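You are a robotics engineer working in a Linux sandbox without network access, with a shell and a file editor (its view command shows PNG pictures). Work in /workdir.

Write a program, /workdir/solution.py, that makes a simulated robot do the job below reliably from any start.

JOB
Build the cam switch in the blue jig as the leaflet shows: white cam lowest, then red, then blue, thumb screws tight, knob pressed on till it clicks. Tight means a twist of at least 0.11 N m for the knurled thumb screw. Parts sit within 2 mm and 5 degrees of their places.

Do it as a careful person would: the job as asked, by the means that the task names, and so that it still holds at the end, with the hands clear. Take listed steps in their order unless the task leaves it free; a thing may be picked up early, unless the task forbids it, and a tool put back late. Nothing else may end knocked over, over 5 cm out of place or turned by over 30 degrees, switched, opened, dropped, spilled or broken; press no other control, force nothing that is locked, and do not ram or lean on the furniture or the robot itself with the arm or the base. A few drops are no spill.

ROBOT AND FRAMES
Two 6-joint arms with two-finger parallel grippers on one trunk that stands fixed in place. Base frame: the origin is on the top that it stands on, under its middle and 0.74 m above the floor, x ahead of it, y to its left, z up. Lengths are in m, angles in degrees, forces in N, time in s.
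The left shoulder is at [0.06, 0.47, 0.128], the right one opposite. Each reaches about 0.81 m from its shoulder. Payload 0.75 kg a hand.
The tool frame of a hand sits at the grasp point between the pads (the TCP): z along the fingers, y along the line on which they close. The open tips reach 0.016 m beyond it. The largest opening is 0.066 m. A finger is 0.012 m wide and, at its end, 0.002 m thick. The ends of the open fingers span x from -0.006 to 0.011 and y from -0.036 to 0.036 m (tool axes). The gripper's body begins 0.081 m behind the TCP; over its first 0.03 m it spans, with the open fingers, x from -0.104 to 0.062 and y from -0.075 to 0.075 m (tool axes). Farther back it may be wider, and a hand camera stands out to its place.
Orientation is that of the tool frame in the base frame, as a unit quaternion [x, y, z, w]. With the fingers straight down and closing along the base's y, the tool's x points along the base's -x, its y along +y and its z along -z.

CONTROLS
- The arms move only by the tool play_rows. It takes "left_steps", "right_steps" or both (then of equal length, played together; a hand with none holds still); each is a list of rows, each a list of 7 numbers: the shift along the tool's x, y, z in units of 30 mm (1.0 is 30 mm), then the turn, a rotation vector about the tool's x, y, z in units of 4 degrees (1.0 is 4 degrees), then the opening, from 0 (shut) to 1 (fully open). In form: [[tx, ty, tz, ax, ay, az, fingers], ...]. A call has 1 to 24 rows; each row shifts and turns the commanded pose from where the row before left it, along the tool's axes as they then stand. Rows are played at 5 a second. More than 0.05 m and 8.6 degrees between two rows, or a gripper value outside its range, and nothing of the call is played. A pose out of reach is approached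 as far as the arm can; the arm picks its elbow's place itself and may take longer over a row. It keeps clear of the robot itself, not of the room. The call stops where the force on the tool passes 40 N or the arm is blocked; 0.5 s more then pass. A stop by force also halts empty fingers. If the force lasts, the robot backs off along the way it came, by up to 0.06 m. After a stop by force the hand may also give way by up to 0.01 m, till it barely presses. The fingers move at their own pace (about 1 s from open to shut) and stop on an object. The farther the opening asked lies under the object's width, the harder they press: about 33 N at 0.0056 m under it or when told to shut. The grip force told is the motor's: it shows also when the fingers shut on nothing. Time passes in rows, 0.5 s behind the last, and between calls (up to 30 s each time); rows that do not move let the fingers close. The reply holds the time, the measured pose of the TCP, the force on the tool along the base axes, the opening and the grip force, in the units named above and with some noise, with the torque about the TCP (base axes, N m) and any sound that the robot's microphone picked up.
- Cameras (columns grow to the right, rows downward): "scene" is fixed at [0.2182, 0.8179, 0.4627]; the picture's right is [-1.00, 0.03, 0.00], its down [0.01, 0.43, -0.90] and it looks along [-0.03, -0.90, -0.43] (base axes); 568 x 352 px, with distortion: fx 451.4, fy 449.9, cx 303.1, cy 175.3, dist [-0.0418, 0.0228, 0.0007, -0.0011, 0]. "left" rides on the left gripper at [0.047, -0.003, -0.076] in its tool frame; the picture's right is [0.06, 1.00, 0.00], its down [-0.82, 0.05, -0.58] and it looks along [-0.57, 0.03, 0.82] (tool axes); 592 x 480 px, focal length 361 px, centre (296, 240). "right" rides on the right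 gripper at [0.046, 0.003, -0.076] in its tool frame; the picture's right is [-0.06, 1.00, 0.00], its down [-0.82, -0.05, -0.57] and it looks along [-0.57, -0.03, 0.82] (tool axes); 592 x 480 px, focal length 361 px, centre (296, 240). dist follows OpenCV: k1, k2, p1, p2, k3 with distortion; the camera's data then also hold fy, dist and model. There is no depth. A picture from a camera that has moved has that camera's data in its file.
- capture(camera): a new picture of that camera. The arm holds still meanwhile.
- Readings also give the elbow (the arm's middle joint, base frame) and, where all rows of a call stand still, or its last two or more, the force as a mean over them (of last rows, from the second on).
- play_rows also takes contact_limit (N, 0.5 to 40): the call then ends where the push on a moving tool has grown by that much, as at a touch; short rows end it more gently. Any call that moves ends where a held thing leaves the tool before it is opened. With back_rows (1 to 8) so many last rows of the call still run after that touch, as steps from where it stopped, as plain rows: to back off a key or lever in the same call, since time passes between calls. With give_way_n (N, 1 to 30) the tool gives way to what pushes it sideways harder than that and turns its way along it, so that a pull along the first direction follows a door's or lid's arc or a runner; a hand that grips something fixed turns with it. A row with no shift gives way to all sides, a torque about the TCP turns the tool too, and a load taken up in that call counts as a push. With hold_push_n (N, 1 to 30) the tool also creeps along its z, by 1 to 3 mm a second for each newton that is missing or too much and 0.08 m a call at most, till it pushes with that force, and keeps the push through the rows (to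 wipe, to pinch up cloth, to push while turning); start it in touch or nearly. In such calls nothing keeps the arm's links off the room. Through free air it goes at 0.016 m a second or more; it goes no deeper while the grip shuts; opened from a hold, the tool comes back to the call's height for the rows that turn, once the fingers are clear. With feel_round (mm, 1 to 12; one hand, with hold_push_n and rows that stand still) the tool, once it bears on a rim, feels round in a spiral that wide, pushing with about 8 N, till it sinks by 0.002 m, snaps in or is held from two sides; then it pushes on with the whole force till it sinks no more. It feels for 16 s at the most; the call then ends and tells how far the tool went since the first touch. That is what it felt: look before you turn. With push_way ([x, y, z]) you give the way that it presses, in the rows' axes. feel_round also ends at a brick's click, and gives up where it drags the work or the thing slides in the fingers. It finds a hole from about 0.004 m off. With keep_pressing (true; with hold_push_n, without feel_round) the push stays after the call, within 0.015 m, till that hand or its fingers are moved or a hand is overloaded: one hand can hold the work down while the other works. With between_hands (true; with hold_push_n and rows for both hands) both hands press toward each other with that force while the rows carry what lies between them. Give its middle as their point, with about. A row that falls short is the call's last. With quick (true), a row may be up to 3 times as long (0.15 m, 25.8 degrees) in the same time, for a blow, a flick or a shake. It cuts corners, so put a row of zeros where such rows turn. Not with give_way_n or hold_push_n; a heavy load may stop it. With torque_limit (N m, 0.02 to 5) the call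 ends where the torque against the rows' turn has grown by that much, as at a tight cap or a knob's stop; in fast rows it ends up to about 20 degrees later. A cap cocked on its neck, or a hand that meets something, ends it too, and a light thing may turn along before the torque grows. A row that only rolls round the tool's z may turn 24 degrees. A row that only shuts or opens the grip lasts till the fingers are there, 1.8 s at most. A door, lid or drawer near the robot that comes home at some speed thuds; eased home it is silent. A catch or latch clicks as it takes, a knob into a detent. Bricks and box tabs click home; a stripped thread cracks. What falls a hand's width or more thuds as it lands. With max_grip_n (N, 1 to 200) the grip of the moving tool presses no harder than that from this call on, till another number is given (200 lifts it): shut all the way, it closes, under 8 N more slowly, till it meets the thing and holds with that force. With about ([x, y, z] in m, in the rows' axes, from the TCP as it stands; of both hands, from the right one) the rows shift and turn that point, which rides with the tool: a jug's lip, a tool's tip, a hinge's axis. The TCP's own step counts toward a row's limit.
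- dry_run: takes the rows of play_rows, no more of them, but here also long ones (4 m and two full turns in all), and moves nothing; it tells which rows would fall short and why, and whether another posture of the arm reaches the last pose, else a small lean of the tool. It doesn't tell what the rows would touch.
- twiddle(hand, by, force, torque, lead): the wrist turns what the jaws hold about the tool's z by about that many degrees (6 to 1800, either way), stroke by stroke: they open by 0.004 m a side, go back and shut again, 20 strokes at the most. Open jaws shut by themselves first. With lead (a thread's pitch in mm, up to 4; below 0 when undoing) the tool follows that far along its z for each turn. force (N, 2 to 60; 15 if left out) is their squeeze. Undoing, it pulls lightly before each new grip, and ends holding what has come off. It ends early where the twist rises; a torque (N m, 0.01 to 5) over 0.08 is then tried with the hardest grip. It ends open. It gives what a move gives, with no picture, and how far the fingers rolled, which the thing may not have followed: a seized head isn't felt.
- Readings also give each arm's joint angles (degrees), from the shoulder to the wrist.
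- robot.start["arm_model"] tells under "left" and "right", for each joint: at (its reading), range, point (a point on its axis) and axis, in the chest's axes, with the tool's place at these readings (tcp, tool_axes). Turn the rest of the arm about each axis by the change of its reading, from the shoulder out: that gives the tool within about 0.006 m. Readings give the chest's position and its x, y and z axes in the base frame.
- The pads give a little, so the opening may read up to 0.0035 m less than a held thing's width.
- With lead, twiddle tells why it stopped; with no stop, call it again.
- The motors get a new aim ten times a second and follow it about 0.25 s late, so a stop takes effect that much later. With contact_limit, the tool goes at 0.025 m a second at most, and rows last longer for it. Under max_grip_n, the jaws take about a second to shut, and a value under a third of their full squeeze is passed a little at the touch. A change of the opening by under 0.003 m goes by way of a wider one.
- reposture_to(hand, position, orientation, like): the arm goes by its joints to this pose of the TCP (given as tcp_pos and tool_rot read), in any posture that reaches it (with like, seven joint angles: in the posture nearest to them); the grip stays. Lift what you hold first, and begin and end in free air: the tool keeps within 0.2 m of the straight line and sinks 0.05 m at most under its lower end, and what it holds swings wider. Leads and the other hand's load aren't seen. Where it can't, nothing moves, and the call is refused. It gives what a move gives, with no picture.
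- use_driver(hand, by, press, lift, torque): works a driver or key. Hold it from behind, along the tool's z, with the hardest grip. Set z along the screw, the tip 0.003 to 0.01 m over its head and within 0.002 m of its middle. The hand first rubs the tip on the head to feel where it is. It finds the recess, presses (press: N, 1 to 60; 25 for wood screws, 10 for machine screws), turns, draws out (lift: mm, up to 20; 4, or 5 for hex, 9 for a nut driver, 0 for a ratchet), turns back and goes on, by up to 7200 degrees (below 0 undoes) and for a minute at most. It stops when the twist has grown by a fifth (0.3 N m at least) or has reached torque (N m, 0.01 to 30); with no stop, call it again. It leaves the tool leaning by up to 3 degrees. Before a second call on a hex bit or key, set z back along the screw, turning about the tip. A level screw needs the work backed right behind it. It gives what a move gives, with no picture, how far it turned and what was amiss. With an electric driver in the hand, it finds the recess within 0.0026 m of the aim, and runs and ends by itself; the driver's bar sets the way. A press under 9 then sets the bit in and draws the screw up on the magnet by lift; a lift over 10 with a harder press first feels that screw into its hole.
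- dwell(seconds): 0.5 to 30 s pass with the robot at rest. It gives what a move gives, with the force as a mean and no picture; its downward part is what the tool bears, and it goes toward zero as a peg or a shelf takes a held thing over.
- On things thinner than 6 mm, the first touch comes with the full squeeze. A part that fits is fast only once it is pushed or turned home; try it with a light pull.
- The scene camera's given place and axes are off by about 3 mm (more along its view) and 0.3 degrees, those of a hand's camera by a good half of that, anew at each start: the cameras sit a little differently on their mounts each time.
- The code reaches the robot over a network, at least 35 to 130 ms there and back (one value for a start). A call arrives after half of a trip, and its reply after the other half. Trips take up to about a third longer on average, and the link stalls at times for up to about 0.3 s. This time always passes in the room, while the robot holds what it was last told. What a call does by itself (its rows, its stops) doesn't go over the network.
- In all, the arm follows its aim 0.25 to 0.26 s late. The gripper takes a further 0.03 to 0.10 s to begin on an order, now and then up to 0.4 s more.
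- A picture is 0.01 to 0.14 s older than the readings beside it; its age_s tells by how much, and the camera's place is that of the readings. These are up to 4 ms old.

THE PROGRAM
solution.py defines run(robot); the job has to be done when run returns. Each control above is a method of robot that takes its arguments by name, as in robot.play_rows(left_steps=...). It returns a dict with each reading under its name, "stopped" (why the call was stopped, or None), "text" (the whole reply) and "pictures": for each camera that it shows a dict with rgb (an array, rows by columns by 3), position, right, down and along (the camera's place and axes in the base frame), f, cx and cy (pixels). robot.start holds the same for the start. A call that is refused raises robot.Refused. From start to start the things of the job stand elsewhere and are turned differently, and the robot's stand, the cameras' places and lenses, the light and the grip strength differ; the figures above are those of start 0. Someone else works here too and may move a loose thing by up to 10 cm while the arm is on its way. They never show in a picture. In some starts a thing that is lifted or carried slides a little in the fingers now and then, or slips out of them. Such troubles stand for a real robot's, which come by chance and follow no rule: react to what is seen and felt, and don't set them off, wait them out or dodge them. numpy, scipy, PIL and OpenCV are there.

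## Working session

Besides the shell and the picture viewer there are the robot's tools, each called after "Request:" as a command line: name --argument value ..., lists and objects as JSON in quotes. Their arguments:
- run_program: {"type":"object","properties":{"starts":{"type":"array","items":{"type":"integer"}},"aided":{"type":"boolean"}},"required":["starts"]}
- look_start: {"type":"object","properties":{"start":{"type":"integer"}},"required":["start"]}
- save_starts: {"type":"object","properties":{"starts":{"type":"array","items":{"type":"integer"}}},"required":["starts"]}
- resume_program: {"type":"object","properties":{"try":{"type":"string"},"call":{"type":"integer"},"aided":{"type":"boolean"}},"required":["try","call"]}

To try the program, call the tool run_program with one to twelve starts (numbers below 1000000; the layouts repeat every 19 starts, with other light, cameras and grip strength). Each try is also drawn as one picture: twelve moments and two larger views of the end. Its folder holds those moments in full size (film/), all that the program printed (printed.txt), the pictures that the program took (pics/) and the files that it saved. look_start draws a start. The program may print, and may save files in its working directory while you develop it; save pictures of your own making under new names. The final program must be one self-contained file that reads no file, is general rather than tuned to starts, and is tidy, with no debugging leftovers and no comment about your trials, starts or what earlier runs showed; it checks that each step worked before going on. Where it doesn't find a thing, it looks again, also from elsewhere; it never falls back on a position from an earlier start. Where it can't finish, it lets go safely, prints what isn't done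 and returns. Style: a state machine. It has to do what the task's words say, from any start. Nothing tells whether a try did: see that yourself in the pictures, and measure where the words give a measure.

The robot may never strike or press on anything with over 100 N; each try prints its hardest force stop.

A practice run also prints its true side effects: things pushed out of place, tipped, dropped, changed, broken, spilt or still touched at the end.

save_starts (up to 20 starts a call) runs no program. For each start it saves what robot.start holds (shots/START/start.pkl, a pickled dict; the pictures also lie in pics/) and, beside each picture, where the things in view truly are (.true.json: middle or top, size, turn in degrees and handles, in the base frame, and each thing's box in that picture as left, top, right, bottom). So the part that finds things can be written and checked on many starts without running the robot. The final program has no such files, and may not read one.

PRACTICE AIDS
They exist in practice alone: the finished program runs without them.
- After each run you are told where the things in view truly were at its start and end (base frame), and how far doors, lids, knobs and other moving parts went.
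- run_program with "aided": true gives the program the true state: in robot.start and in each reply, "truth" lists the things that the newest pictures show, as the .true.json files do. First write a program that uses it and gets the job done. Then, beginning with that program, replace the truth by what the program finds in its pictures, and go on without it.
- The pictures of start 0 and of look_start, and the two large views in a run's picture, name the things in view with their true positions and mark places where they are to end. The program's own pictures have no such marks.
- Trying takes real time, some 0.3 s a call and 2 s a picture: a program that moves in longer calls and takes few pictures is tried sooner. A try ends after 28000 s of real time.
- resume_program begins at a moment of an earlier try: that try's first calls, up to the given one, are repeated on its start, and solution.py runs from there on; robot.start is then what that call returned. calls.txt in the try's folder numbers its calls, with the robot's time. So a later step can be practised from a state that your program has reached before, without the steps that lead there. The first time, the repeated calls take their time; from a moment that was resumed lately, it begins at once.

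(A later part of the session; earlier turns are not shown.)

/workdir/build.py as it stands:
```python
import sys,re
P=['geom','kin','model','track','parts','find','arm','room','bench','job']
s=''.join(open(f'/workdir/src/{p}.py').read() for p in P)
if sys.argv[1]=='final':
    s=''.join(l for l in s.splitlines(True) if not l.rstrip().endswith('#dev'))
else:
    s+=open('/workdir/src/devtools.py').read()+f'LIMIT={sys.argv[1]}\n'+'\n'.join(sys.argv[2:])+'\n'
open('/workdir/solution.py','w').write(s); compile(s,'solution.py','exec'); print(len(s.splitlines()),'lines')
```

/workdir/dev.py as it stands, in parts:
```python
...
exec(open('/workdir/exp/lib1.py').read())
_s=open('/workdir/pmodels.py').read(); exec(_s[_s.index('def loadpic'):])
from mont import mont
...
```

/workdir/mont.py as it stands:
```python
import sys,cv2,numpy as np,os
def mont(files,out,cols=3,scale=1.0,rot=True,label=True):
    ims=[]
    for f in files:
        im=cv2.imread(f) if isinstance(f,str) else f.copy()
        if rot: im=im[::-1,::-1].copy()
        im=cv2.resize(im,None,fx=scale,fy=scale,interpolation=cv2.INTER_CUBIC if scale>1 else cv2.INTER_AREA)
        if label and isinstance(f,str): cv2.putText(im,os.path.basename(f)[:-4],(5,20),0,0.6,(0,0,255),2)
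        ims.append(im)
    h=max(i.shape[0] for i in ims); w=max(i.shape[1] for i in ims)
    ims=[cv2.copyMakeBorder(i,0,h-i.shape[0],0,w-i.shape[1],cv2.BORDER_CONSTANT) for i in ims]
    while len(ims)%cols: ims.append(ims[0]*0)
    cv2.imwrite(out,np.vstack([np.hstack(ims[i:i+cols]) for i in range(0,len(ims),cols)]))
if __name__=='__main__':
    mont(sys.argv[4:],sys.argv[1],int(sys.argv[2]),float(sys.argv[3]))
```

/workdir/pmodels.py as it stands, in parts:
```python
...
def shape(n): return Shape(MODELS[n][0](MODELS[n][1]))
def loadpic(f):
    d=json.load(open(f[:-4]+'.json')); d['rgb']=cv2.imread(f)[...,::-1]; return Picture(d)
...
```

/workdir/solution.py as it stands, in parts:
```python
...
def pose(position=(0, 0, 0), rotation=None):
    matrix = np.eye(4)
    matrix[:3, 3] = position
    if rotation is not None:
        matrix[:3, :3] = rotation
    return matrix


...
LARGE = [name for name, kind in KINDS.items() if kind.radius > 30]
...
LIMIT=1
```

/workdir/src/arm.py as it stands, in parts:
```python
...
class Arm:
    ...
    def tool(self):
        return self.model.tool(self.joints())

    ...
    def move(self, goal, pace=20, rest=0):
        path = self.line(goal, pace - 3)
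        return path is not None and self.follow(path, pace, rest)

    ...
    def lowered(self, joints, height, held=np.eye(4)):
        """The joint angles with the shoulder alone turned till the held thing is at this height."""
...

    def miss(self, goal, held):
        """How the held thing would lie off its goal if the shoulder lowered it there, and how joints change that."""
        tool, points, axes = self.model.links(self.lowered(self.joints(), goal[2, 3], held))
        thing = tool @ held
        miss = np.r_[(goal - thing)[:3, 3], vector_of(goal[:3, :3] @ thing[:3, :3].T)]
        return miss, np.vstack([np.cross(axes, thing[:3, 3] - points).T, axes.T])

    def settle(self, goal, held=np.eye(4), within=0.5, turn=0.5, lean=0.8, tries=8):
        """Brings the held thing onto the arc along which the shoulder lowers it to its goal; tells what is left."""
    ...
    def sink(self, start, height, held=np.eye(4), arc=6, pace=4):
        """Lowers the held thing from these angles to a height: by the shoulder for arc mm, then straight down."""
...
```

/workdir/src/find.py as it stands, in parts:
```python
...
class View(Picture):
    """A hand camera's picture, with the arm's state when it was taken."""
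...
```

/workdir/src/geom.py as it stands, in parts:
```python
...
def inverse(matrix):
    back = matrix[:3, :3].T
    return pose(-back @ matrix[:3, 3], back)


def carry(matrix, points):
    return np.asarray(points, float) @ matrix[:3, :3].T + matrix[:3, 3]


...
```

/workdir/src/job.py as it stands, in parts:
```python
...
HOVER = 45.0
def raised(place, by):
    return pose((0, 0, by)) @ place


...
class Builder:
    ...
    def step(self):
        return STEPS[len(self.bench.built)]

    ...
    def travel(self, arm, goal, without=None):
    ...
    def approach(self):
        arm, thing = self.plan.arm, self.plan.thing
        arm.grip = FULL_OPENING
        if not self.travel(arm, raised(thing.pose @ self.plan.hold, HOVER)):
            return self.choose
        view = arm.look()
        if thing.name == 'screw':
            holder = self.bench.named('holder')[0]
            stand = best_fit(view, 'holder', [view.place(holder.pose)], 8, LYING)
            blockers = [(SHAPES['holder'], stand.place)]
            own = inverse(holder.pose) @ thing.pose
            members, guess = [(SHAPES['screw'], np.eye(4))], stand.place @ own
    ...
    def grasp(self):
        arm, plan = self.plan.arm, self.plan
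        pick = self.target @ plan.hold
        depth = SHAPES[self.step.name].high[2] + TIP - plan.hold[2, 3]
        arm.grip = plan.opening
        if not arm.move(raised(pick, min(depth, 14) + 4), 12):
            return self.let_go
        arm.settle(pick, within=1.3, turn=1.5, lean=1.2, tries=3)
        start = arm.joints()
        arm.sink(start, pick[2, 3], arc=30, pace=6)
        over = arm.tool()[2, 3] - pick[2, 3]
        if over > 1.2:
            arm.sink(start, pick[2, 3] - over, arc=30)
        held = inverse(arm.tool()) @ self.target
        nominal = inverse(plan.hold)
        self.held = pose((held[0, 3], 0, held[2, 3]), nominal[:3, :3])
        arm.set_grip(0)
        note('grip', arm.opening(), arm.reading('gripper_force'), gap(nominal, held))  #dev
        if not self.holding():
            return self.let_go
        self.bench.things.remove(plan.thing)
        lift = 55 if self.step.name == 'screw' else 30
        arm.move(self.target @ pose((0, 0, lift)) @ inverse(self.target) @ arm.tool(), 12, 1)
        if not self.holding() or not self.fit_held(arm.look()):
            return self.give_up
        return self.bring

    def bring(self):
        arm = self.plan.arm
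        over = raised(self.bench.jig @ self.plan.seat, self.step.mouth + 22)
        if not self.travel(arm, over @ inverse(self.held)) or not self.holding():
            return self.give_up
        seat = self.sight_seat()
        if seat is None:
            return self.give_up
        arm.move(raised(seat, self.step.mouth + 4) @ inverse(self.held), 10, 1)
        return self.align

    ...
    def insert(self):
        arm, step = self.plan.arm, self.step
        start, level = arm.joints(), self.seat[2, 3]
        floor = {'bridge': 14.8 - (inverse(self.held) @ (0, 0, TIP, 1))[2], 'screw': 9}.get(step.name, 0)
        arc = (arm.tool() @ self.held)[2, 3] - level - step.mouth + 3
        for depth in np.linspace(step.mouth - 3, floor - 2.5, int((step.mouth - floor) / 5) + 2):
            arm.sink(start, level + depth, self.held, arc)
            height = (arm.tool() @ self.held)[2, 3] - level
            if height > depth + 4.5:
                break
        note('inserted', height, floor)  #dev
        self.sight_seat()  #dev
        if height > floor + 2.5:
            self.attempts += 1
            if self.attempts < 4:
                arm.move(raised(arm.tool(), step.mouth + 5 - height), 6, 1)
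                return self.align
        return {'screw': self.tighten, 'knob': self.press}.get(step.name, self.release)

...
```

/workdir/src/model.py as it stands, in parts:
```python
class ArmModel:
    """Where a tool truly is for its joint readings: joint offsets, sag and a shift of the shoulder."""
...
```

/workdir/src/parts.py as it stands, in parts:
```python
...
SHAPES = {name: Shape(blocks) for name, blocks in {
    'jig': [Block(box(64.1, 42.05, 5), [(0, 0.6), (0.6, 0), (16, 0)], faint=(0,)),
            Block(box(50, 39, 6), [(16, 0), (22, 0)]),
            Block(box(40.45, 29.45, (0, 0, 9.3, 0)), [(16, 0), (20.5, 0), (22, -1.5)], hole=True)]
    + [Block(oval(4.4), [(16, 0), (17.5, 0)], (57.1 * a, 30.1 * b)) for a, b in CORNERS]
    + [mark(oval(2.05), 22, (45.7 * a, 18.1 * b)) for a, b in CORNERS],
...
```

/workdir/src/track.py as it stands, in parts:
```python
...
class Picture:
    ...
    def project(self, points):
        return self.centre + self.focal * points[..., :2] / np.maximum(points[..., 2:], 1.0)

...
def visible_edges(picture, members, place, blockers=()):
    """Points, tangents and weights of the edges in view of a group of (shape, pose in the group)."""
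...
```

```bash
cd /workdir; wc -l src/*.py; cat > an.py <<'E'
"""an.py RUN [steps a-b] [-v]: timeline.   show(): overlays"""
import pickle,sys,glob,json,os
for f_ in ('geom','kin','model','track','parts','find','arm','room','bench','job'): exec(open(f'/workdir/src/{f_}.py').read())
s_=open('/workdir/pmodels.py').read(); exec(s_[s_.index('def loadpic'):])
from mont import mont
np.set_printoptions(linewidth=220,suppress=True,precision=1)
I=np.eye(4)
def note(*a): pass
def note_fit(*a): pass
def dq(s): return np.r_[s[:3],np.degrees(s[3:])]
def load(run): return pickle.load(open(f'/workdir/runs/{run}/notes.pkl','rb'))
def view_of(run,N,number):
    e=[n for n in N if n[3]=='view' and n[2]==number][0]; hand,q,M,op,err,f=e[4:10]
    m=ArmModel(1 if hand=='left' else -1); m.errors=err; fn=f'/workdir/runs/{run}/pics/{number:03d}_{hand}.png'
    d=json.load(open(fn[:-4]+'.json')); d['rgb']=cv2.imread(fn)[...,::-1]; v=View(d,m,q,M,op); v.number=number; return v
def render(run,N,number,out=480,full=False,only=None,w=None):
    v=view_of(run,N,number); F=[n for n in N if n[3]=='fit' and n[5]==number and (only is None or n[4] in only)]; px=[]; c=np.array([296,240.]); ww=592
    for n in F:
        p,t,_=visible_edges(v,[(SHAPES[a],b) for a,b in n[6]],n[7],[(SHAPES[a],b) for a,b in n[10]]); px.append(v.project(carry(n[7],p)))
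        if n[4] in ('held','placed','screw') and len(p) and not full: c=(px[-1].min(0)+px[-1].max(0))/2; ww=w or max(220,(px[-1].max(0)-px[-1].min(0)).max()+60)
    s=-out/ww; M=np.array([[s,0,out/2-s*c[0]],[0,s,out/2-s*c[1]]])
    im=cv2.warpAffine(v.rgb[...,::-1],M,(out,out),flags=cv2.INTER_CUBIC); im=(255*(im/255.)**0.7).astype(np.uint8)
    for n,p in zip(F,px):
        col={'held':(255,0,255),'placed':(255,0,255),'stack':(0,255,255)}.get(n[4],(0,128,255))
        for q in (p*s+M[:,2])[::1 if ww<400 else 2]: cv2.circle(im,(int(q[0]*16),int(q[1]*16)),10,col,-1,cv2.LINE_AA,4)
    cv2.putText(im,f'{run[4:]} #{number} '+' '.join(f'{n[4][:5]} {n[8]:.2f}' for n in F[:3]),(4,16),0,.5,(0,0,255),1,cv2.LINE_AA)
    return im
def timeline(run,lo=0,hi=99,verbose=False):
    N,C=load(run); line=''
    for n in N:
        st,k,c,w=n[:4]; a=n[4:]
        if not lo<=k<=hi: continue
        if w=='state': print(line); line=f'[{k} {st} t{a[0]:.0f} c{c}]'
        elif w=='fit':
            if a[0] in ('held','stack','placed','screw'): line+=f' #{a[1]}{a[0]} {a[4]:.2f}/{a[5]:.0f}'+(f'{dq(a[7])}' if a[0]!='stack' or verbose else '')
        elif w=='plan': line+=f' cost {a[0]:.1f} {a[1]} {a[2]} at {a[3][:2,3].round()} tilt {np.degrees(np.arccos(-a[4][2,2])):.0f} w{a[5]} o{a[6]}'
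        elif w=='settle':
            line+=f' s{a[1]}{dq(a[2]) if verbose else round(float(np.linalg.norm(a[2][:2])),1)}' if verbose else f' s{np.linalg.norm(a[2][:2]):.1f}'
        elif w=='align': line+=f' AL{dq(a[0])}'
        elif w=='sink': line+=f' sink{a[1]:.1f}>{a[2][2]:.1f}F{a[3][2]:.0f}'
        elif w=='grip': line+=f' grip {a[0]:.1f} {a[1]} {dq(a[2])}'
        elif w=='keyed': line+=f' key{np.round(np.array(a[1])*100)}'
        elif w in ('view','lag','step','map'): pass
        elif w=='mount': line+=f' mount {a[1]:.2f}{dq(a[2])[:3]}'
        else: line+=f' {w} '+' '.join(f'{x:.1f}' if isinstance(x,float) else str(x) for x in a)
    print(line)
if __name__=='__main__':
    r=(sys.argv[2] if len(sys.argv)>2 else '0-99').split('-'); timeline(sys.argv[1],int(r[0]),int(r[-1]),'-v' in sys.argv)
E
python an.py 012_start3 0-9 -v; python - <<'E'
from an import *
run='012_start3'; N,C=load(run); print([n[5] for n in N if n[3]=='state'])
nums=[n[2] for n in N if n[3]=='view'][12:]
mont([render(run,N,k,full=True) for k in nums],'v/a.png',4,rot=False)
E
```

```text
  207 src/arm.py
  131 src/bench.py
   26 src/devtools.py
  124 src/find.py
  182 src/geom.py
  322 src/job.py
   39 src/kin.py
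   74 src/model.py
   95 src/parts.py
  129 src/room.py
  152 src/track.py
 1481 total
 mount 0.96[0.2 0.9 0.8] mount 0.98[-0.9 -0.2  5.2]
[0 survey t0 c0] key[85. 82.] key[79. 77.] key[80. 79.] key[74. 72.] key[86. 83.] key[82. 78.] key[76. 74.] key[76. 74.] key[77. 74.]
[0 choose t57 c30] cost 8.4 left foot at [ 49. 152.] tilt 0 w58 o66.0
[0 approach t57 c30] key[72. 71.]
[0 grasp t91 c32] s0[ 0.5 -4.9 -0.  -3.5  0.1 -0.1] s1[ 0.7  0.5 -0.  -0.5 -0.  -0. ] sink25.7>24.1F0 grip 56.7 29.7 [ 1.5  0.2  1.6 -0.3 -0.8 -0. ] #38held 0.72/650[ 0.2 -0.   0.1 -0.  -0.9  0. ]
[0 bring t103 c38] #40held 0.70/620[-0.1  0.   0.1  0.1  0.2  0. ] #40stack 0.92/161[-0.   0.3 -0.4  0.  -0.   0. ]
[0 align t108 c41] #42held 0.72/656[ 0.  -0.  -0.  -0.  -0.1 -0. ] #42stack 0.82/388[-0.1 -0.2  0.5  0.1  0.  -0. ] AL[ 0.6 -0.3  0.  -0.1 -0.3 -0.3] s0[ 0.6 -0.3  0.  -0.1 -0.3 -0.3] s1[ 0.5 -0.2  0.  -0.1 -0.2 -0.3] s2[ 0.4 -0.2  0.  -0.  -0.2 -0.3] #45held 0.72/656[ 0.  -0.   0.  -0.1 -0.   0. ] #45stack 0.82/391[ 0.  -0.   0.3  0.2  0.   0. ] AL[ 0.4 -0.2  0.  -0.  -0.3 -0.2]
[0 insert t110 c45] sink19.3>20.1F6 sink16.5>17.0F5 sink13.8>16.8F10 inserted 0.6 0 #49held 0.71/617[ 0.   0.   0.1  0.1 -0.1  0. ] #49stack 0.81/438[ 0.   0.2  0.1  0.1 -0.1 -0.1]
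[0 release t113 c49]
[0 check t120 c53] #54stack 0.87/610[ 0.3  0.2 -0.3  0.3  0.   0. ] #54placed 0.73/690[-0.3 -0.2  0.9 -0.2 -0.   0.4]
[1 choose t120 c54]
[1 finish t120 c54]
[0.758847207, 75.952498267, 76.287859591, 81.707345252, 81.908481263, 82.197679274, 82.943829047, 83.229600344, 83.260466197, 83.590512275, 83.590565013]Traceback (most recent call last):
  File "<stdin>", line 4, in <module>
  File "/workdir/an.py", line 17, in render
    v=view_of(run,N,number); F=[n for n in N if n[3]=='fit' and n[5]==number and (only is None or n[4] in only)]; px=[]; c=np.array([296,240.]); ww=592
  File "/workdir/an.py", line 15, in view_of
    d=json.load(open(fn[:-4]+'.json')); d['rgb']=cv2.imread(fn)[...,::-1]; v=View(d,m,q,M,op); v.number=number; return v
                ~~~~^^^^^^^^^^^^^^^^^
FileNotFoundError: [Errno 2] No such file or directory: '/workdir/runs/012_start3/pics/038_left.json'
```

View /workdir/v/a.png

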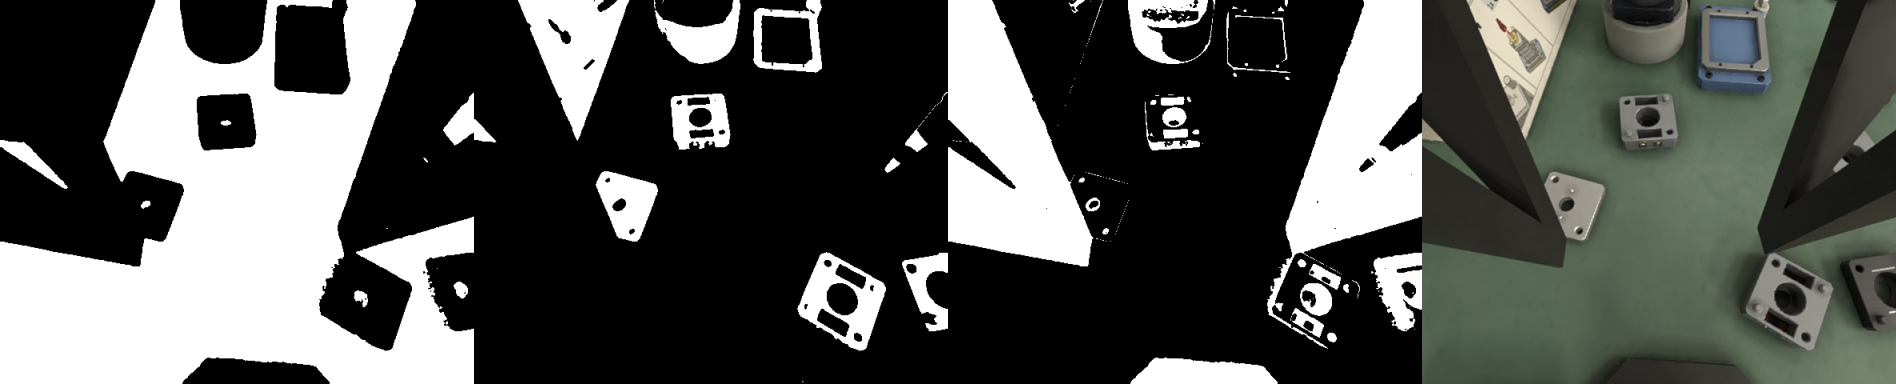

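```bash
cd /workdir; ls runs/012_start3/pics | grep png | tr '\n' ' '; cat runs/012_start3/calls.txt | tr '\n' ';'
```

```text
000_left.png 000_right.png 000_scene.png 003_left.png 006_left.png 008_left.png 010_left.png 013_left.png 016_right.png 019_right.png 021_right.png 023_right.png 026_right.png 032_left.png 036_right.png 042_left.png 050_left.png 052_left.png 054_left.png 058_left.png 062_left.png 068_left.png 1 1.1 s reposture_to;2 3.7 s play_rows;3 3.8 s capture;4 5.6 s play_rows;5 5.7 s capture;6 7.6 s play_rows;7 7.6 s capture;8 9.3 s play_rows;9 9.3 s capture;10 11.8 s play_rows;11 11.8 s capture;12 12.7 s reposture_to;13 15.3 s play_rows;14 15.3 s capture;15 17.2 s play_rows;16 17.2 s capture;17 19.1 s play_rows;18 19.1 s capture;19 20.8 s play_rows;20 20.8 s capture;21 23.3 s play_rows;22 23.4 s capture;23 31.5 s play_rows;24 35.7 s play_rows;25 40.4 s play_rows;26 40.4 s capture;27 45.9 s play_rows;28 50.9 s play_rows;29 51.0 s capture;30 56.6 s play_rows;31 91.0 s play_rows;32 91.0 s capture;33 97.8 s play_rows;34 98.6 s play_rows;35 100.0 s play_rows;36 101.4 s play_rows;37 103.2 s play_rows;38 103.3 s capture;39 106.1 s play_rows;40 106.2 s capture;41 108.0 s play_rows;42 108.0 s capture;43 109.2 s play_rows;44 110.0 s play_rows;45 110.1 s capture;46 111.4 s play_rows;47 112.4 s play_rows;48 113.2 s play_rows;49 113.3 s capture;50 114.5 s play_rows;51 115.5 s play_rows;52 117.3 s play_rows;53 120.2 s play_rows;54 120.3 s capture;55 125.5 s play_rows;
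```

```bash
cd /workdir; python - <<'E'
s=open('an.py').read()
s=s.replace("fn=f'/workdir/runs/{run}/pics/{number:03d}_{hand}.png'","fn=pic_file(run,N,number)")
s=s.replace("def view_of(","""def pic_file(run,N,number):
    fs=sorted((f for f in glob.glob(f'/workdir/runs/{run}/pics/*.png') if not os.path.basename(f).startswith('000')),key=lambda f:int(os.path.basename(f).split('_')[0]))
    return fs[[n[2] for n in N if n[3]=='view'].index(number)]
def view_of(""")
open('an.py','w').write(s)
s=open('src/job.py').read()
s=s.replace('''        if not arm.move(raised(pick, min(depth, 14) + 4), 12):
            return self.let_go
        arm.settle(pick, within=1.3, turn=1.5, lean=1.2, tries=3)
        start = arm.joints()
        arm.sink(start, pick[2, 3], arc=30, pace=6)
        over = arm.tool()[2, 3] - pick[2, 3]
        if over > 1.2:
            arm.sink(start, pick[2, 3] - over, arc=30)
''','''        above = raised(pick, min(depth, 14) + 3)
        if not arm.move(above, 12):
            return self.let_go
        arm.settle(above, within=1.3, turn=1.5, lean=1.2, tries=3)
        start = arm.joints()
        arm.sink(start, pick[2, 3], arc=0, pace=6)
        over = arm.tool()[2, 3] - pick[2, 3]
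        if over > 1.2:
            arm.sink(start, pick[2, 3] - over, arc=0)
''')
s=s.replace('''        arm.move(raised(seat, self.step.mouth + 4) @ inverse(self.held), 10, 1)
''','''        arm.poise(raised(seat, self.step.mouth - 1), self.held, 5)
''').replace('''                arm.move(raised(arm.tool(), step.mouth + 5 - height), 6, 1)
''','''                arm.poise(raised(self.seat, step.mouth - 1), self.held, 5)
''')
open('src/job.py','w').write(s)
s=open('src/arm.py').read()
s=s.replace('''    def miss(self''','''    def poise(self, goal, held, height):
        """Takes the held thing to this height over its goal, on the arc that the shoulder sweeps."""
        joints = self.model.joints(goal @ inverse(held))
        return joints is not None and self.move(self.model.tool(self.lowered(joints, goal[2, 3] + height, held)), 10, 1)

    def miss(self''')
open('src/arm.py','w').write(s)
from an import *
run='012_start3'; N,C=load(run)
nums=[n[2] for n in N if n[3]=='view'][12:]
mont([render(run,N,k,full=True) for k in nums],'v/a.png',4,rot=False)
E
python build.py 99
```

```text
1489 lines
```

View /workdir/v/a.png

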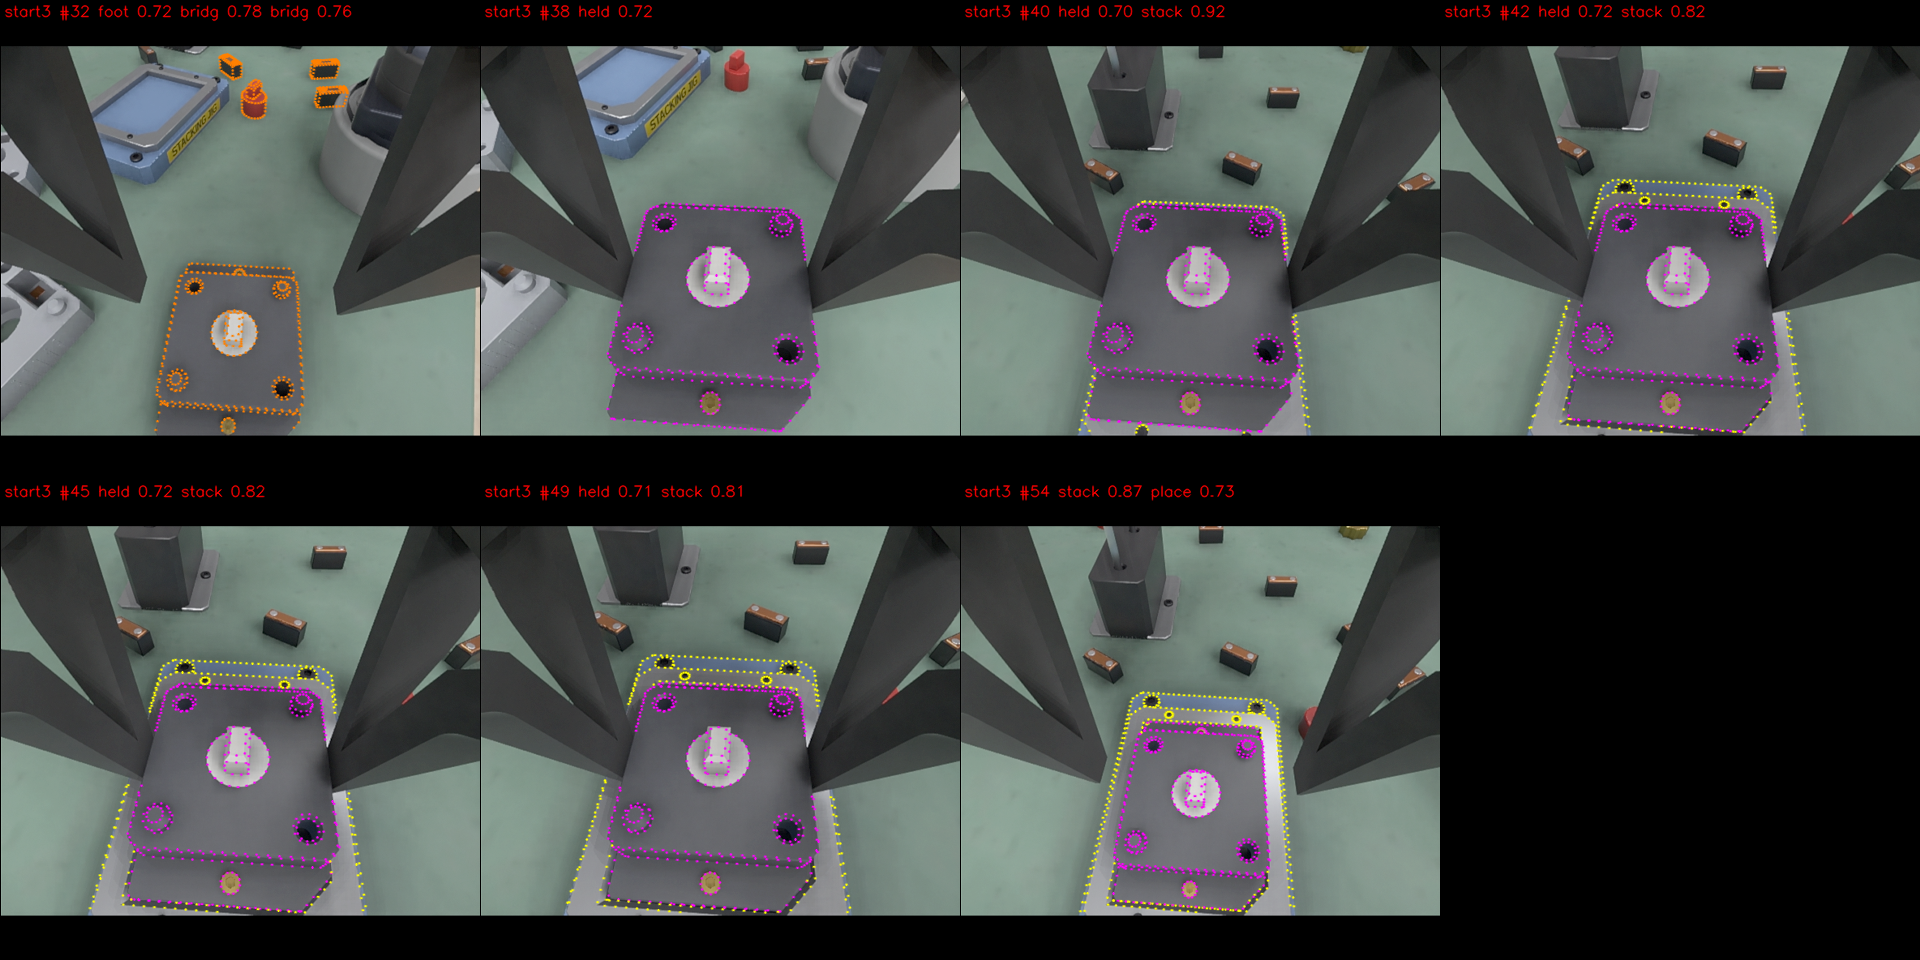

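```bash
cd /workdir; python - <<'E'
s=open('src/job.py').read()
s=s.replace('''        if not self.travel(arm, raised(thing.pose @ self.plan.hold, HOVER)):''','''        back = pose((18 if thing.name in LARGE else 0, 0, 0))
        if not self.travel(arm, raised(thing.pose @ self.plan.hold @ back, HOVER)):''')
open('src/job.py','w').write(s)
E
python build.py 99
```

```text
1490 lines
```

Request:
run_program --starts '[0,3,9,12,14,18]'

```text
start 0: the program ran to its end; ended at 192 s after 98 calls; force stops 0; side effects: none; picture: runs/013_start0/film.png
truly, at the start (base frame, m): switch foot middle [0.183, -0.086, 0.014], turned 89.0 degrees; contact deck middle [0.175, -0.185, 0.012], turned 73.0 degrees; white cam middle [0.254, 0.0, 0.013], turned 81.0 degrees; contact bridge middle [0.204, -0.018, 0.007], turned 70.0 degrees; contact bridge middle [0.262, 0.074, 0.007], turned 55.0 degrees; contact deck middle [0.087, -0.296, 0.012], turned 94.0 degrees; red cam middle [0.303, 0.023, 0.013], turned 92.0 degrees; contact bridge middle [0.199, 0.116, 0.007], turned 118.0 degrees; contact bridge middle [0.186, 0.174, 0.007], turned 83.0 degrees; contact deck middle [0.001, -0.157, 0.012], turned 82.0 degrees; blue cam middle [0.313, 0.126, 0.013], turned -177.0 degrees; contact bridge middle [0.142, 0.166, 0.007], turned 109.0 degrees; contact bridge middle [0.153, 0.248, 0.007], turned 54.0 degrees; detent housing middle [0.296, -0.182, 0.01], turned 75.0 degrees; star wheel middle [0.295, 0.268, 0.02], turned 87.0 degrees; front plate middle [-0.022, -0.256, 0.007], turned 86.0 degrees
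truly, at the end (base frame, m): switch foot middle [0.11, -0.02, 0.03], turned 90.0 degrees; contact deck middle [0.175, -0.185, 0.012], turned 73.0 degrees; white cam middle [0.254, 0.0, 0.013], turned 81.0 degrees; contact bridge middle [0.204, -0.018, 0.007], turned 70.0 degrees; contact bridge middle [0.262, 0.074, 0.007], turned 55.0 degrees; contact deck middle [0.111, -0.019, 0.046], turned 90.0 degrees; red cam middle [0.303, 0.023, 0.013], turned 92.0 degrees; contact bridge middle [0.199, 0.116, 0.007], turned 118.0 degrees; contact bridge middle [0.186, 0.174, 0.007], turned 83.0 degrees; contact deck middle [0.001, -0.157, 0.012], turned 82.0 degrees; blue cam middle [0.313, 0.126, 0.013], turned -177.0 degrees; contact bridge middle [0.142, 0.166, 0.007], turned 109.0 degrees; contact bridge middle [0.111, 0.002, 0.044], turned 89.0 degrees; detent housing middle [0.296, -0.182, 0.01], turned 75.0 degrees; star wheel middle [0.295, 0.268, 0.02], turned 87.0 degrees; front plate middle [-0.022, -0.256, 0.007], turned 86.0 degrees
Not done: bridge, bridge, white cam, deck, bridge, bridge, red cam, deck, bridge, bridge, blue cam, housing, star wheel, plate, screw, screw, dial ring, knob
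['give_up', 2]

start 3: the program ran to its end; ended at 119 s after 43 calls; force stops 0; side effects: cs foot is still touched; picture: runs/013_start3/film.png
truly, at the start (base frame, m): switch foot middle [0.048, 0.156, 0.014], turned -68.0 degrees; contact deck middle [0.15, 0.199, 0.012], turned -97.0 degrees; white cam middle [-0.008, -0.083, 0.013], turned -102.0 degrees; contact bridge middle [0.259, -0.071, 0.007], turned -121.0 degrees; contact deck middle [0.128, 0.306, 0.012], turned -66.0 degrees; red cam middle [0.121, -0.033, 0.013], turned -97.0 degrees; contact bridge middle [0.169, -0.084, 0.007], turned -119.0 degrees; contact deck middle [0.251, 0.122, 0.012], turned -50.0 degrees; blue cam middle [-0.018, -0.13, 0.013], turned -36.0 degrees; detent housing middle [0.036, 0.286, 0.01], turned -73.0 degrees; star wheel middle [0.05, -0.28, 0.02], turned -54.0 degrees; front plate middle [0.237, 0.262, 0.007], turned -96.0 degrees; dial ring middle [0.207, -0.31, 0.005], turned -79.0 degrees; knurled thumb screw middle [0.251, -0.121, 0.054], turned -90.0 degrees; knurled thumb screw middle [0.251, -0.169, 0.054], turned -90.0 degrees; bar knob middle [0.308, -0.278, 0.014], turned -57.0 degrees
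truly, at the end (base frame, m): switch foot middle [0.189, 0.021, 0.055], turned -90.0 degrees; contact deck middle [0.15, 0.199, 0.012], turned -97.0 degrees; white cam middle [-0.008, -0.083, 0.013], turned -102.0 degrees; contact bridge middle [0.259, -0.071, 0.007], turned -121.0 degrees; contact deck middle [0.128, 0.306, 0.012], turned -66.0 degrees; red cam middle [0.121, -0.033, 0.013], turned -97.0 degrees; contact bridge middle [0.169, -0.084, 0.007], turned -119.0 degrees; contact bridge middle [0.064, -0.071, 0.007], turned -58.0 degrees; contact deck middle [0.251, 0.122, 0.012], turned -50.0 degrees; blue cam middle [-0.018, -0.13, 0.013], turned -36.0 degrees; contact bridge middle [0.197, -0.251, 0.007], turned -83.0 degrees; contact bridge middle [0.134, -0.17, 0.007], turned -88.0 degrees; detent housing middle [0.036, 0.286, 0.01], turned -73.0 degrees; star wheel middle [0.05, -0.28, 0.02], turned -54.0 degrees; front plate middle [0.237, 0.262, 0.007], turned -96.0 degrees; dial ring middle [0.207, -0.31, 0.005], turned -79.0 degrees
Not done: foot, deck, bridge, bridge, white cam, deck, bridge, bridge, red cam, deck, bridge, bridge, blue cam, housing, star wheel, plate, screw, screw, dial ring, knob
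['give_up', 0]

start 9: the program ran to its end; ended at 185 s after 98 calls; force stops 0; side effects: none; picture: runs/013_start9/film.png
truly, at the start (base frame, m): switch foot middle [0.209, -0.023, 0.014], turned 108.0 degrees; contact deck middle [0.259, -0.117, 0.012], turned 86.0 degrees; white cam middle [0.291, 0.072, 0.013], turned 94.0 degrees; contact bridge middle [0.236, 0.079, 0.007], turned 61.0 degrees; contact deck middle [0.156, -0.328, 0.012], turned 82.0 degrees; red cam middle [0.198, 0.226, 0.013], turned 39.0 degrees; contact bridge middle [0.224, 0.173, 0.007], turned 74.0 degrees; contact bridge middle [0.266, 0.113, 0.007], turned 86.0 degrees; contact deck middle [0.129, -0.139, 0.012], turned 60.0 degrees; blue cam middle [0.28, 0.15, 0.013], turned 148.0 degrees; contact bridge middle [0.159, 0.128, 0.007], turned 68.0 degrees; contact bridge middle [0.123, 0.167, 0.007], turned 107.0 degrees; detent housing middle [0.259, -0.251, 0.01], turned 89.0 degrees; star wheel middle [0.248, 0.277, 0.02], turned 79.0 degrees; front plate middle [0.005, -0.273, 0.007], turned 95.0 degrees; dial ring middle [0.155, 0.304, 0.005], turned 128.0 degrees
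truly, at the end (base frame, m): switch foot middle [0.11, -0.02, 0.03], turned 90.0 degrees; contact deck middle [0.259, -0.117, 0.012], turned 86.0 degrees; white cam middle [0.291, 0.072, 0.013], turned 94.0 degrees; contact bridge middle [0.236, 0.079, 0.007], turned 61.0 degrees; contact deck middle [0.111, -0.02, 0.046], turned 90.0 degrees; red cam middle [0.198, 0.226, 0.013], turned 39.0 degrees; contact bridge middle [0.111, 0.001, 0.044], turned 90.0 degrees; contact bridge middle [0.266, 0.113, 0.007], turned 86.0 degrees; contact deck middle [0.129, -0.139, 0.012], turned 60.0 degrees; blue cam middle [0.28, 0.15, 0.013], turned 148.0 degrees; contact bridge middle [0.159, 0.128, 0.007], turned 68.0 degrees; contact bridge middle [0.123, 0.167, 0.007], turned 107.0 degrees; detent housing middle [0.259, -0.251, 0.01], turned 89.0 degrees; star wheel middle [0.248, 0.277, 0.02], turned 79.0 degrees; front plate middle [0.005, -0.273, 0.007], turned 95.0 degrees; dial ring middle [0.155, 0.304, 0.005], turned 128.0 degrees
Not done: bridge, bridge, white cam, deck, bridge, bridge, red cam, deck, bridge, bridge, blue cam, housing, star wheel, plate, screw, screw, dial ring, knob
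['give_up', 2]

start 12: the program ran to its end; ended at 106 s after 39 calls; force stops 0; side effects: cs foot is still touched; picture: runs/013_start12/film.png
truly, at the start (base frame, m): switch foot middle [0.001, 0.162, 0.014], turned -79.0 degrees; contact deck middle [0.145, 0.166, 0.012], turned -96.0 degrees; white cam middle [0.012, -0.105, 0.013], turned -63.0 degrees; contact bridge middle [0.128, -0.008, 0.007], turned -115.0 degrees; contact bridge middle [0.255, -0.017, 0.007], turned -87.0 degrees; contact deck middle [0.175, 0.3, 0.012], turned -51.0 degrees; red cam middle [0.131, -0.131, 0.013], turned -91.0 degrees; contact bridge middle [0.106, -0.076, 0.007], turned -87.0 degrees; contact bridge middle [0.176, -0.128, 0.007], turned -78.0 degrees; contact deck middle [0.271, 0.073, 0.012], turned -72.0 degrees; blue cam middle [0.078, -0.161, 0.013], turned -47.0 degrees; contact bridge middle [0.146, -0.27, 0.007], turned -87.0 degrees; contact bridge middle [0.146, -0.192, 0.007], turned -64.0 degrees; detent housing middle [0.016, 0.272, 0.01], turned -76.0 degrees; star wheel middle [-0.006, -0.282, 0.02], turned -72.0 degrees; front plate middle [0.27, 0.317, 0.007], turned -115.0 degrees
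truly, at the end (base frame, m): switch foot middle [0.19, 0.022, 0.054], turned -90.0 degrees; contact deck middle [0.145, 0.166, 0.012], turned -96.0 degrees; white cam middle [0.012, -0.105, 0.013], turned -63.0 degrees; contact bridge middle [0.128, -0.008, 0.007], turned -115.0 degrees; contact bridge middle [0.255, -0.017, 0.007], turned -87.0 degrees; contact deck middle [0.175, 0.3, 0.012], turned -51.0 degrees; red cam middle [0.131, -0.131, 0.013], turned -91.0 degrees; contact bridge middle [0.106, -0.076, 0.007], turned -87.0 degrees; contact bridge middle [0.176, -0.128, 0.007], turned -78.0 degrees; contact deck middle [0.271, 0.073, 0.012], turned -72.0 degrees; blue cam middle [0.078, -0.161, 0.013], turned -47.0 degrees; contact bridge middle [0.146, -0.27, 0.007], turned -87.0 degrees; contact bridge middle [0.146, -0.192, 0.007], turned -64.0 degrees; detent housing middle [0.016, 0.272, 0.01], turned -76.0 degrees; star wheel middle [-0.006, -0.282, 0.02], turned -72.0 degrees; front plate middle [0.27, 0.317, 0.007], turned -115.0 degrees
Not done: foot, deck, bridge, bridge, white cam, deck, bridge, bridge, red cam, deck, bridge, bridge, blue cam, housing, star wheel, plate, screw, screw, dial ring, knob
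['give_up', 0]

start 14: the program ran to its end; ended at 103 s after 40 calls; force stops 0; side effects: cs foot is still touched; picture: runs/013_start14/film.png
truly, at the start (base frame, m): switch foot middle [0.209, -0.057, 0.014], turned 95.0 degrees; contact deck middle [0.158, -0.182, 0.012], turned 59.0 degrees; white cam middle [0.326, 0.026, 0.013], turned 120.0 degrees; contact bridge middle [0.21, 0.101, 0.007], turned 109.0 degrees; contact bridge middle [0.268, 0.018, 0.007], turned 120.0 degrees; contact deck middle [0.117, -0.307, 0.012], turned 95.0 degrees; red cam middle [0.163, 0.052, 0.013], turned 60.0 degrees; contact bridge middle [0.218, 0.032, 0.007], turned 82.0 degrees; contact bridge middle [0.072, 0.07, 0.007], turned 110.0 degrees; contact deck middle [0.04, -0.146, 0.012], turned 124.0 degrees; blue cam middle [0.217, 0.236, 0.013], turned 131.0 degrees; contact bridge middle [0.151, 0.094, 0.007], turned 87.0 degrees; contact bridge middle [0.121, 0.183, 0.007], turned 105.0 degrees; detent housing middle [0.274, -0.161, 0.01], turned 57.0 degrees; star wheel middle [0.162, 0.353, 0.02], turned 83.0 degrees; front plate middle [0.031, -0.286, 0.007], turned 68.0 degrees
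truly, at the end (base frame, m): switch foot middle [0.108, -0.021, 0.055], turned 90.0 degrees; contact deck middle [0.158, -0.182, 0.012], turned 59.0 degrees; white cam middle [0.326, 0.026, 0.013], turned 120.0 degrees; contact bridge middle [0.21, 0.101, 0.007], turned 109.0 degrees; contact bridge middle [0.268, 0.018, 0.007], turned 120.0 degrees; contact deck middle [0.117, -0.307, 0.012], turned 95.0 degrees; red cam middle [0.163, 0.052, 0.013], turned 60.0 degrees; contact bridge middle [0.218, 0.032, 0.007], turned 82.0 degrees; contact bridge middle [0.072, 0.07, 0.007], turned 110.0 degrees; contact deck middle [0.04, -0.146, 0.012], turned 124.0 degrees; blue cam middle [0.217, 0.236, 0.013], turned 131.0 degrees; contact bridge middle [0.151, 0.094, 0.007], turned 87.0 degrees; contact bridge middle [0.121, 0.183, 0.007], turned 105.0 degrees; detent housing middle [0.274, -0.161, 0.01], turned 57.0 degrees; star wheel middle [0.162, 0.353, 0.02], turned 83.0 degrees; front plate middle [0.031, -0.286, 0.007], turned 68.0 degrees
Not done: foot, deck, bridge, bridge, white cam, deck, bridge, bridge, red cam, deck, bridge, bridge, blue cam, housing, star wheel, plate, screw, screw, dial ring, knob
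['give_up', 0]

start 18: the program ran to its end; ended at 202 s after 112 calls; force stops 0; side effects: none; picture: runs/013_start18/film.png
truly, at the start (base frame, m): switch foot middle [0.106, 0.004, 0.014], turned -71.0 degrees; contact deck middle [0.059, 0.114, 0.012], turned -96.0 degrees; white cam middle [-0.007, -0.151, 0.013], turned -82.0 degrees; contact bridge middle [0.015, -0.07, 0.007], turned -75.0 degrees; contact bridge middle [0.12, -0.072, 0.007], turned -119.0 degrees; contact deck middle [0.153, 0.136, 0.012], turned -71.0 degrees; red cam middle [0.092, -0.196, 0.013], turned -134.0 degrees; contact bridge middle [0.142, -0.136, 0.007], turned -110.0 degrees; contact bridge middle [0.209, -0.108, 0.007], turned -65.0 degrees; contact deck middle [0.236, 0.16, 0.012], turned -88.0 degrees; blue cam middle [-0.023, -0.276, 0.013], turned -15.0 degrees; contact bridge middle [0.033, -0.161, 0.007], turned -54.0 degrees; contact bridge middle [0.193, -0.278, 0.007], turned -80.0 degrees; detent housing middle [0.158, 0.248, 0.01], turned -90.0 degrees; star wheel middle [-0.012, -0.332, 0.02], turned -47.0 degrees; front plate middle [0.281, 0.274, 0.007], turned -117.0 degrees
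truly, at the end (base frame, m): switch foot middle [0.19, -0.03, 0.03], turned -90.0 degrees; contact deck middle [0.059, 0.114, 0.012], turned -96.0 degrees; white cam middle [-0.007, -0.151, 0.013], turned -82.0 degrees; contact bridge middle [0.015, -0.07, 0.007], turned -75.0 degrees; contact bridge middle [0.12, -0.072, 0.007], turned -119.0 degrees; contact deck middle [0.189, -0.03, 0.046], turned -90.0 degrees; red cam middle [0.092, -0.196, 0.013], turned -134.0 degrees; contact bridge middle [0.142, -0.136, 0.007], turned -110.0 degrees; contact bridge middle [0.209, -0.108, 0.007], turned -65.0 degrees; contact deck middle [0.236, 0.16, 0.012], turned -88.0 degrees; blue cam middle [-0.023, -0.276, 0.013], turned -15.0 degrees; contact bridge middle [0.033, -0.161, 0.007], turned -54.0 degrees; contact bridge middle [0.189, -0.051, 0.044], turned -90.0 degrees; detent housing middle [0.158, 0.248, 0.01], turned -90.0 degrees; star wheel middle [-0.012, -0.332, 0.02], turned -47.0 degrees; front plate middle [0.281, 0.274, 0.007], turned -117.0 degrees
Not done: bridge, bridge, white cam, deck, bridge, bridge, red cam, deck, bridge, bridge, blue cam, housing, star wheel, plate, screw, screw, dial ring, knob
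['give_up', 2]
```

```bash
cd /workdir; python an.py 013_start0 1-9; python an.py 013_start18 1-9; for s in 3 12 14; do python an.py 013_start$s | tail -3 | head -2; done; python - <<'E'
from an import *
run='013_start0'; N,C=load(run)
nums=[n[2] for n in N if n[3]=='view'][-15:]
mont([render(run,N,k,full=True,out=400) for k in nums],'v/a.png',5,rot=False)
E
```

```text
[1 choose t114 c50] cost 6.8 right deck at [  88. -298.] tilt 0 w58 o66.0
[1 approach t114 c50]
[1 grasp t119 c52] s1.2 sink22.7>24.6F6 sink20.8>22.5F6 grip 57.2 32.6 [-1.  -1.7  0.3 -0.1  0.7 -0.2] #58held 0.75/839[ 0.9 -0.   0.8 -0.1  0.6  0. ]
[1 bring t132 c58] #60held 0.75/839[-0.1 -0.   0.  -0.1  0.  -0. ] #60stack 0.69/367
[1 align t138 c61] #62held 0.75/839[ 0.  0. -0.  0. -0. -0.] #62stack 0.69/283 AL[-1.4 -0.1 -0.   0.5  0.2  0.1] s1.4 s0.3 #64held 0.74/839[ 0. -0.  0. -0. -0. -0.] #64stack 0.68/288 AL[ 0.4 -0.2 -0.   0.4 -0.2  0.1]
[1 insert t139 c64] sink41.8>39.9F0 sink38.5>37.6F4 sink35.2>35.0F8 sink32.0>34.9F13 inserted 0.4 0 #69held 0.75/839[-0.   0.   0.   0.1  0.  -0. ] #69stack 0.69/400
[1 release t143 c69]
[1 check t151 c73] #74stack 0.85/670 #74placed 0.71/905[ 0.3 -0.1  0.9 -0.1 -0.1  0. ]
[2 choose t151 c74] cost 7.2 left bridge at [155. 248.] tilt 0 w24 o36
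[2 approach t159 c75]
[2 grasp t165 c78] s1.0 sink23.4>23.8F5 grip 22.9 33.1 [-0.4 -1.9 -0.4 -0.   0.1 -0. ] #83held 0.89/87[-0.5 -0.2  0.2  0.1 -0.4  0.2]
[2 bring t175 c83] #85held 0.74/87[ 0.3  0.   0.4  0.  -0.3  0.2] #85stack 0.68/1260
[2 align t180 c86] #87held 0.76/85[ 0.3  0.1  0.5  0.2  0.1 -0.5] #87stack 0.66/1205 AL[ 0.2 -1.   0.  -0.2 -0.6  0.7] s1.0 s0.1 #89held 0.77/86[ 0.1  0.1  0.3  0.2  0.4 -0.5] #89stack 0.64/1194 AL[ 0.2 -0.2  0.   0.5 -0.8  0.5]
[2 insert t181 c89] sink49.1>47.9F2 sink46.2>46.7F5 sink43.4>46.7F10 inserted 9.4 8.7 #93held 0.79/86[ 1.2  0.   1.   0.1 -2.8  0. ] #93stack 0.68/1092
[2 release t184 c93]
[2 check t192 c97] #98stack 0.71/1827 #98placed 0.74/110[ 0.9  0.2  8.4 -0.3  3.7 -0.1]
[2 give_up t192 c98]

[1 choose t114 c54] cost 9.2 left deck at [153. 132.] tilt 0 w58 o66.0
[1 approach t120 c55]
[1 grasp t124 c57] s0.5 sink22.9>21.9F5 grip 57.6 24.0 [-0.3 -0.   1.  -0.1  0.1 -0.1] #62held 0.77/840[ 0.1 -0.1  0.3 -0.3  0.1 -0.1]
[1 bring t136 c62] #64held 0.76/840[ 0.  0.  0.  0. -0. -0.] #64stack 0.81/373
[1 align t141 c65] #66held 0.77/840[-0.  -0.  -0.  -0.1  0.   0. ] #66stack 0.78/380 AL[-0.1 -2.   0.   1.7 -0.   0.1] s2.0 s1.5 s0.6 s0.6 s0.5 s0.4 #72held 0.76/840[ 0.  0.  0.  0.  0. -0.] #72stack 0.77/339 AL[ 0.2  0.9 -0.  -1.  -0.4 -0. ] s0.9 s0.6 s0.7 s0.6 s0.6 s0.6 s0.5 s0.6 s0.6 #81held 0.75/840[-0.  -0.  -0.  -0.   0.1  0. ] #81stack 0.75/413 AL[-0.2  0.6 -0.  -0.1 -0.2 -0.1]
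[1 insert t151 c81] sink41.2>35.3F0 sink37.9>34.8F5 sink34.7>34.7F11 sink31.4>34.6F12 inserted 0.7 0 #86held 0.76/840[ 0.  0.  0. -0. -0.  0.] #86stack 0.76/436
[1 release t155 c86]
[1 check t162 c90] #91stack 0.85/744 #91placed 0.76/906[-0.3 -0.1  1.1 -0.1  0.  -0.1]
[2 choose t162 c91] cost 8.0 right bridge at [ 191. -282.] tilt 0 w24 o36
[2 approach t172 c92]
[2 grasp t177 c94] s0.3 sink23.9>23.9F4 grip 23.1 24.2 [-0.   0.  -0.1  0.2  0.1 -0.3] #99held 0.77/89[ 0.3 -0.   0.   0.  -0.2 -0.2]
[2 bring t187 c99] #101held 0.77/89[-0.3  0.   0.4  0.   0.4  0.3] #101stack 0.74/1342
[2 align t192 c102] #103held 0.83/89[ 0.5 -0.1 -0.9  0.1 -0.3  0. ] #103stack 0.73/1182 AL[ 0.3  0.2  0.  -0.7 -0.2  0.1]
[2 insert t192 c103] sink48.5>49.8F2 sink45.1>46.0F5 sink41.6>44.5F8 inserted 7.7 7.4 #107held 0.82/89[-1.5  0.1  1.7 -0.   2.7  0.1] #107stack 0.74/1121
[2 release t195 c107]
[2 check t202 c111] #112stack 0.75/1847 #112placed 0.82/109[-0.6 -0.   7.3 -0.1 -2.6 -0.6]
[2 give_up t202 c112]
[0 grasp t105 c36] s0.9 sink25.7>26.2F5 grip 56.9 29.6 [-1.3 -0.5 -0.5  0.   0.1  0.1] #41held 0.71/594[ 0.5 -0.   1.   0.2  0.1  0.2]
[0 bring t116 c41] #43held 0.71/594[ 0.   0.  -0.1  0.   0.   0. ] #43stack 0.90/48
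[0 grasp t92 c32] s0.9 sink25.8>26.1F5 grip 57.0 26.3 [ 1.7 -0.9 -0.3  0.  -0.1  0.1] #37held 0.76/602[ 0.7 -0.   0.6 -0.2 -0.2  0. ]
[0 bring t102 c37] #39held 0.76/602[ 0.  0. -0.  0. -0.  0.] #39stack 0.92/69
[0 grasp t90 c32] s1.4 s0.5 sink25.7>23.3F5 grip 57.2 28.3 [ 1.6 -0.6  2.4  0.1 -0.3 -0.2] #38held 0.80/585[ 0.3 -0.   0.7  0.  -0.3 -0.1]
[0 bring t100 c38] #40held 0.75/586[-0.   0.   0.   0.1  0.   0. ] #40stack 0.92/37
```

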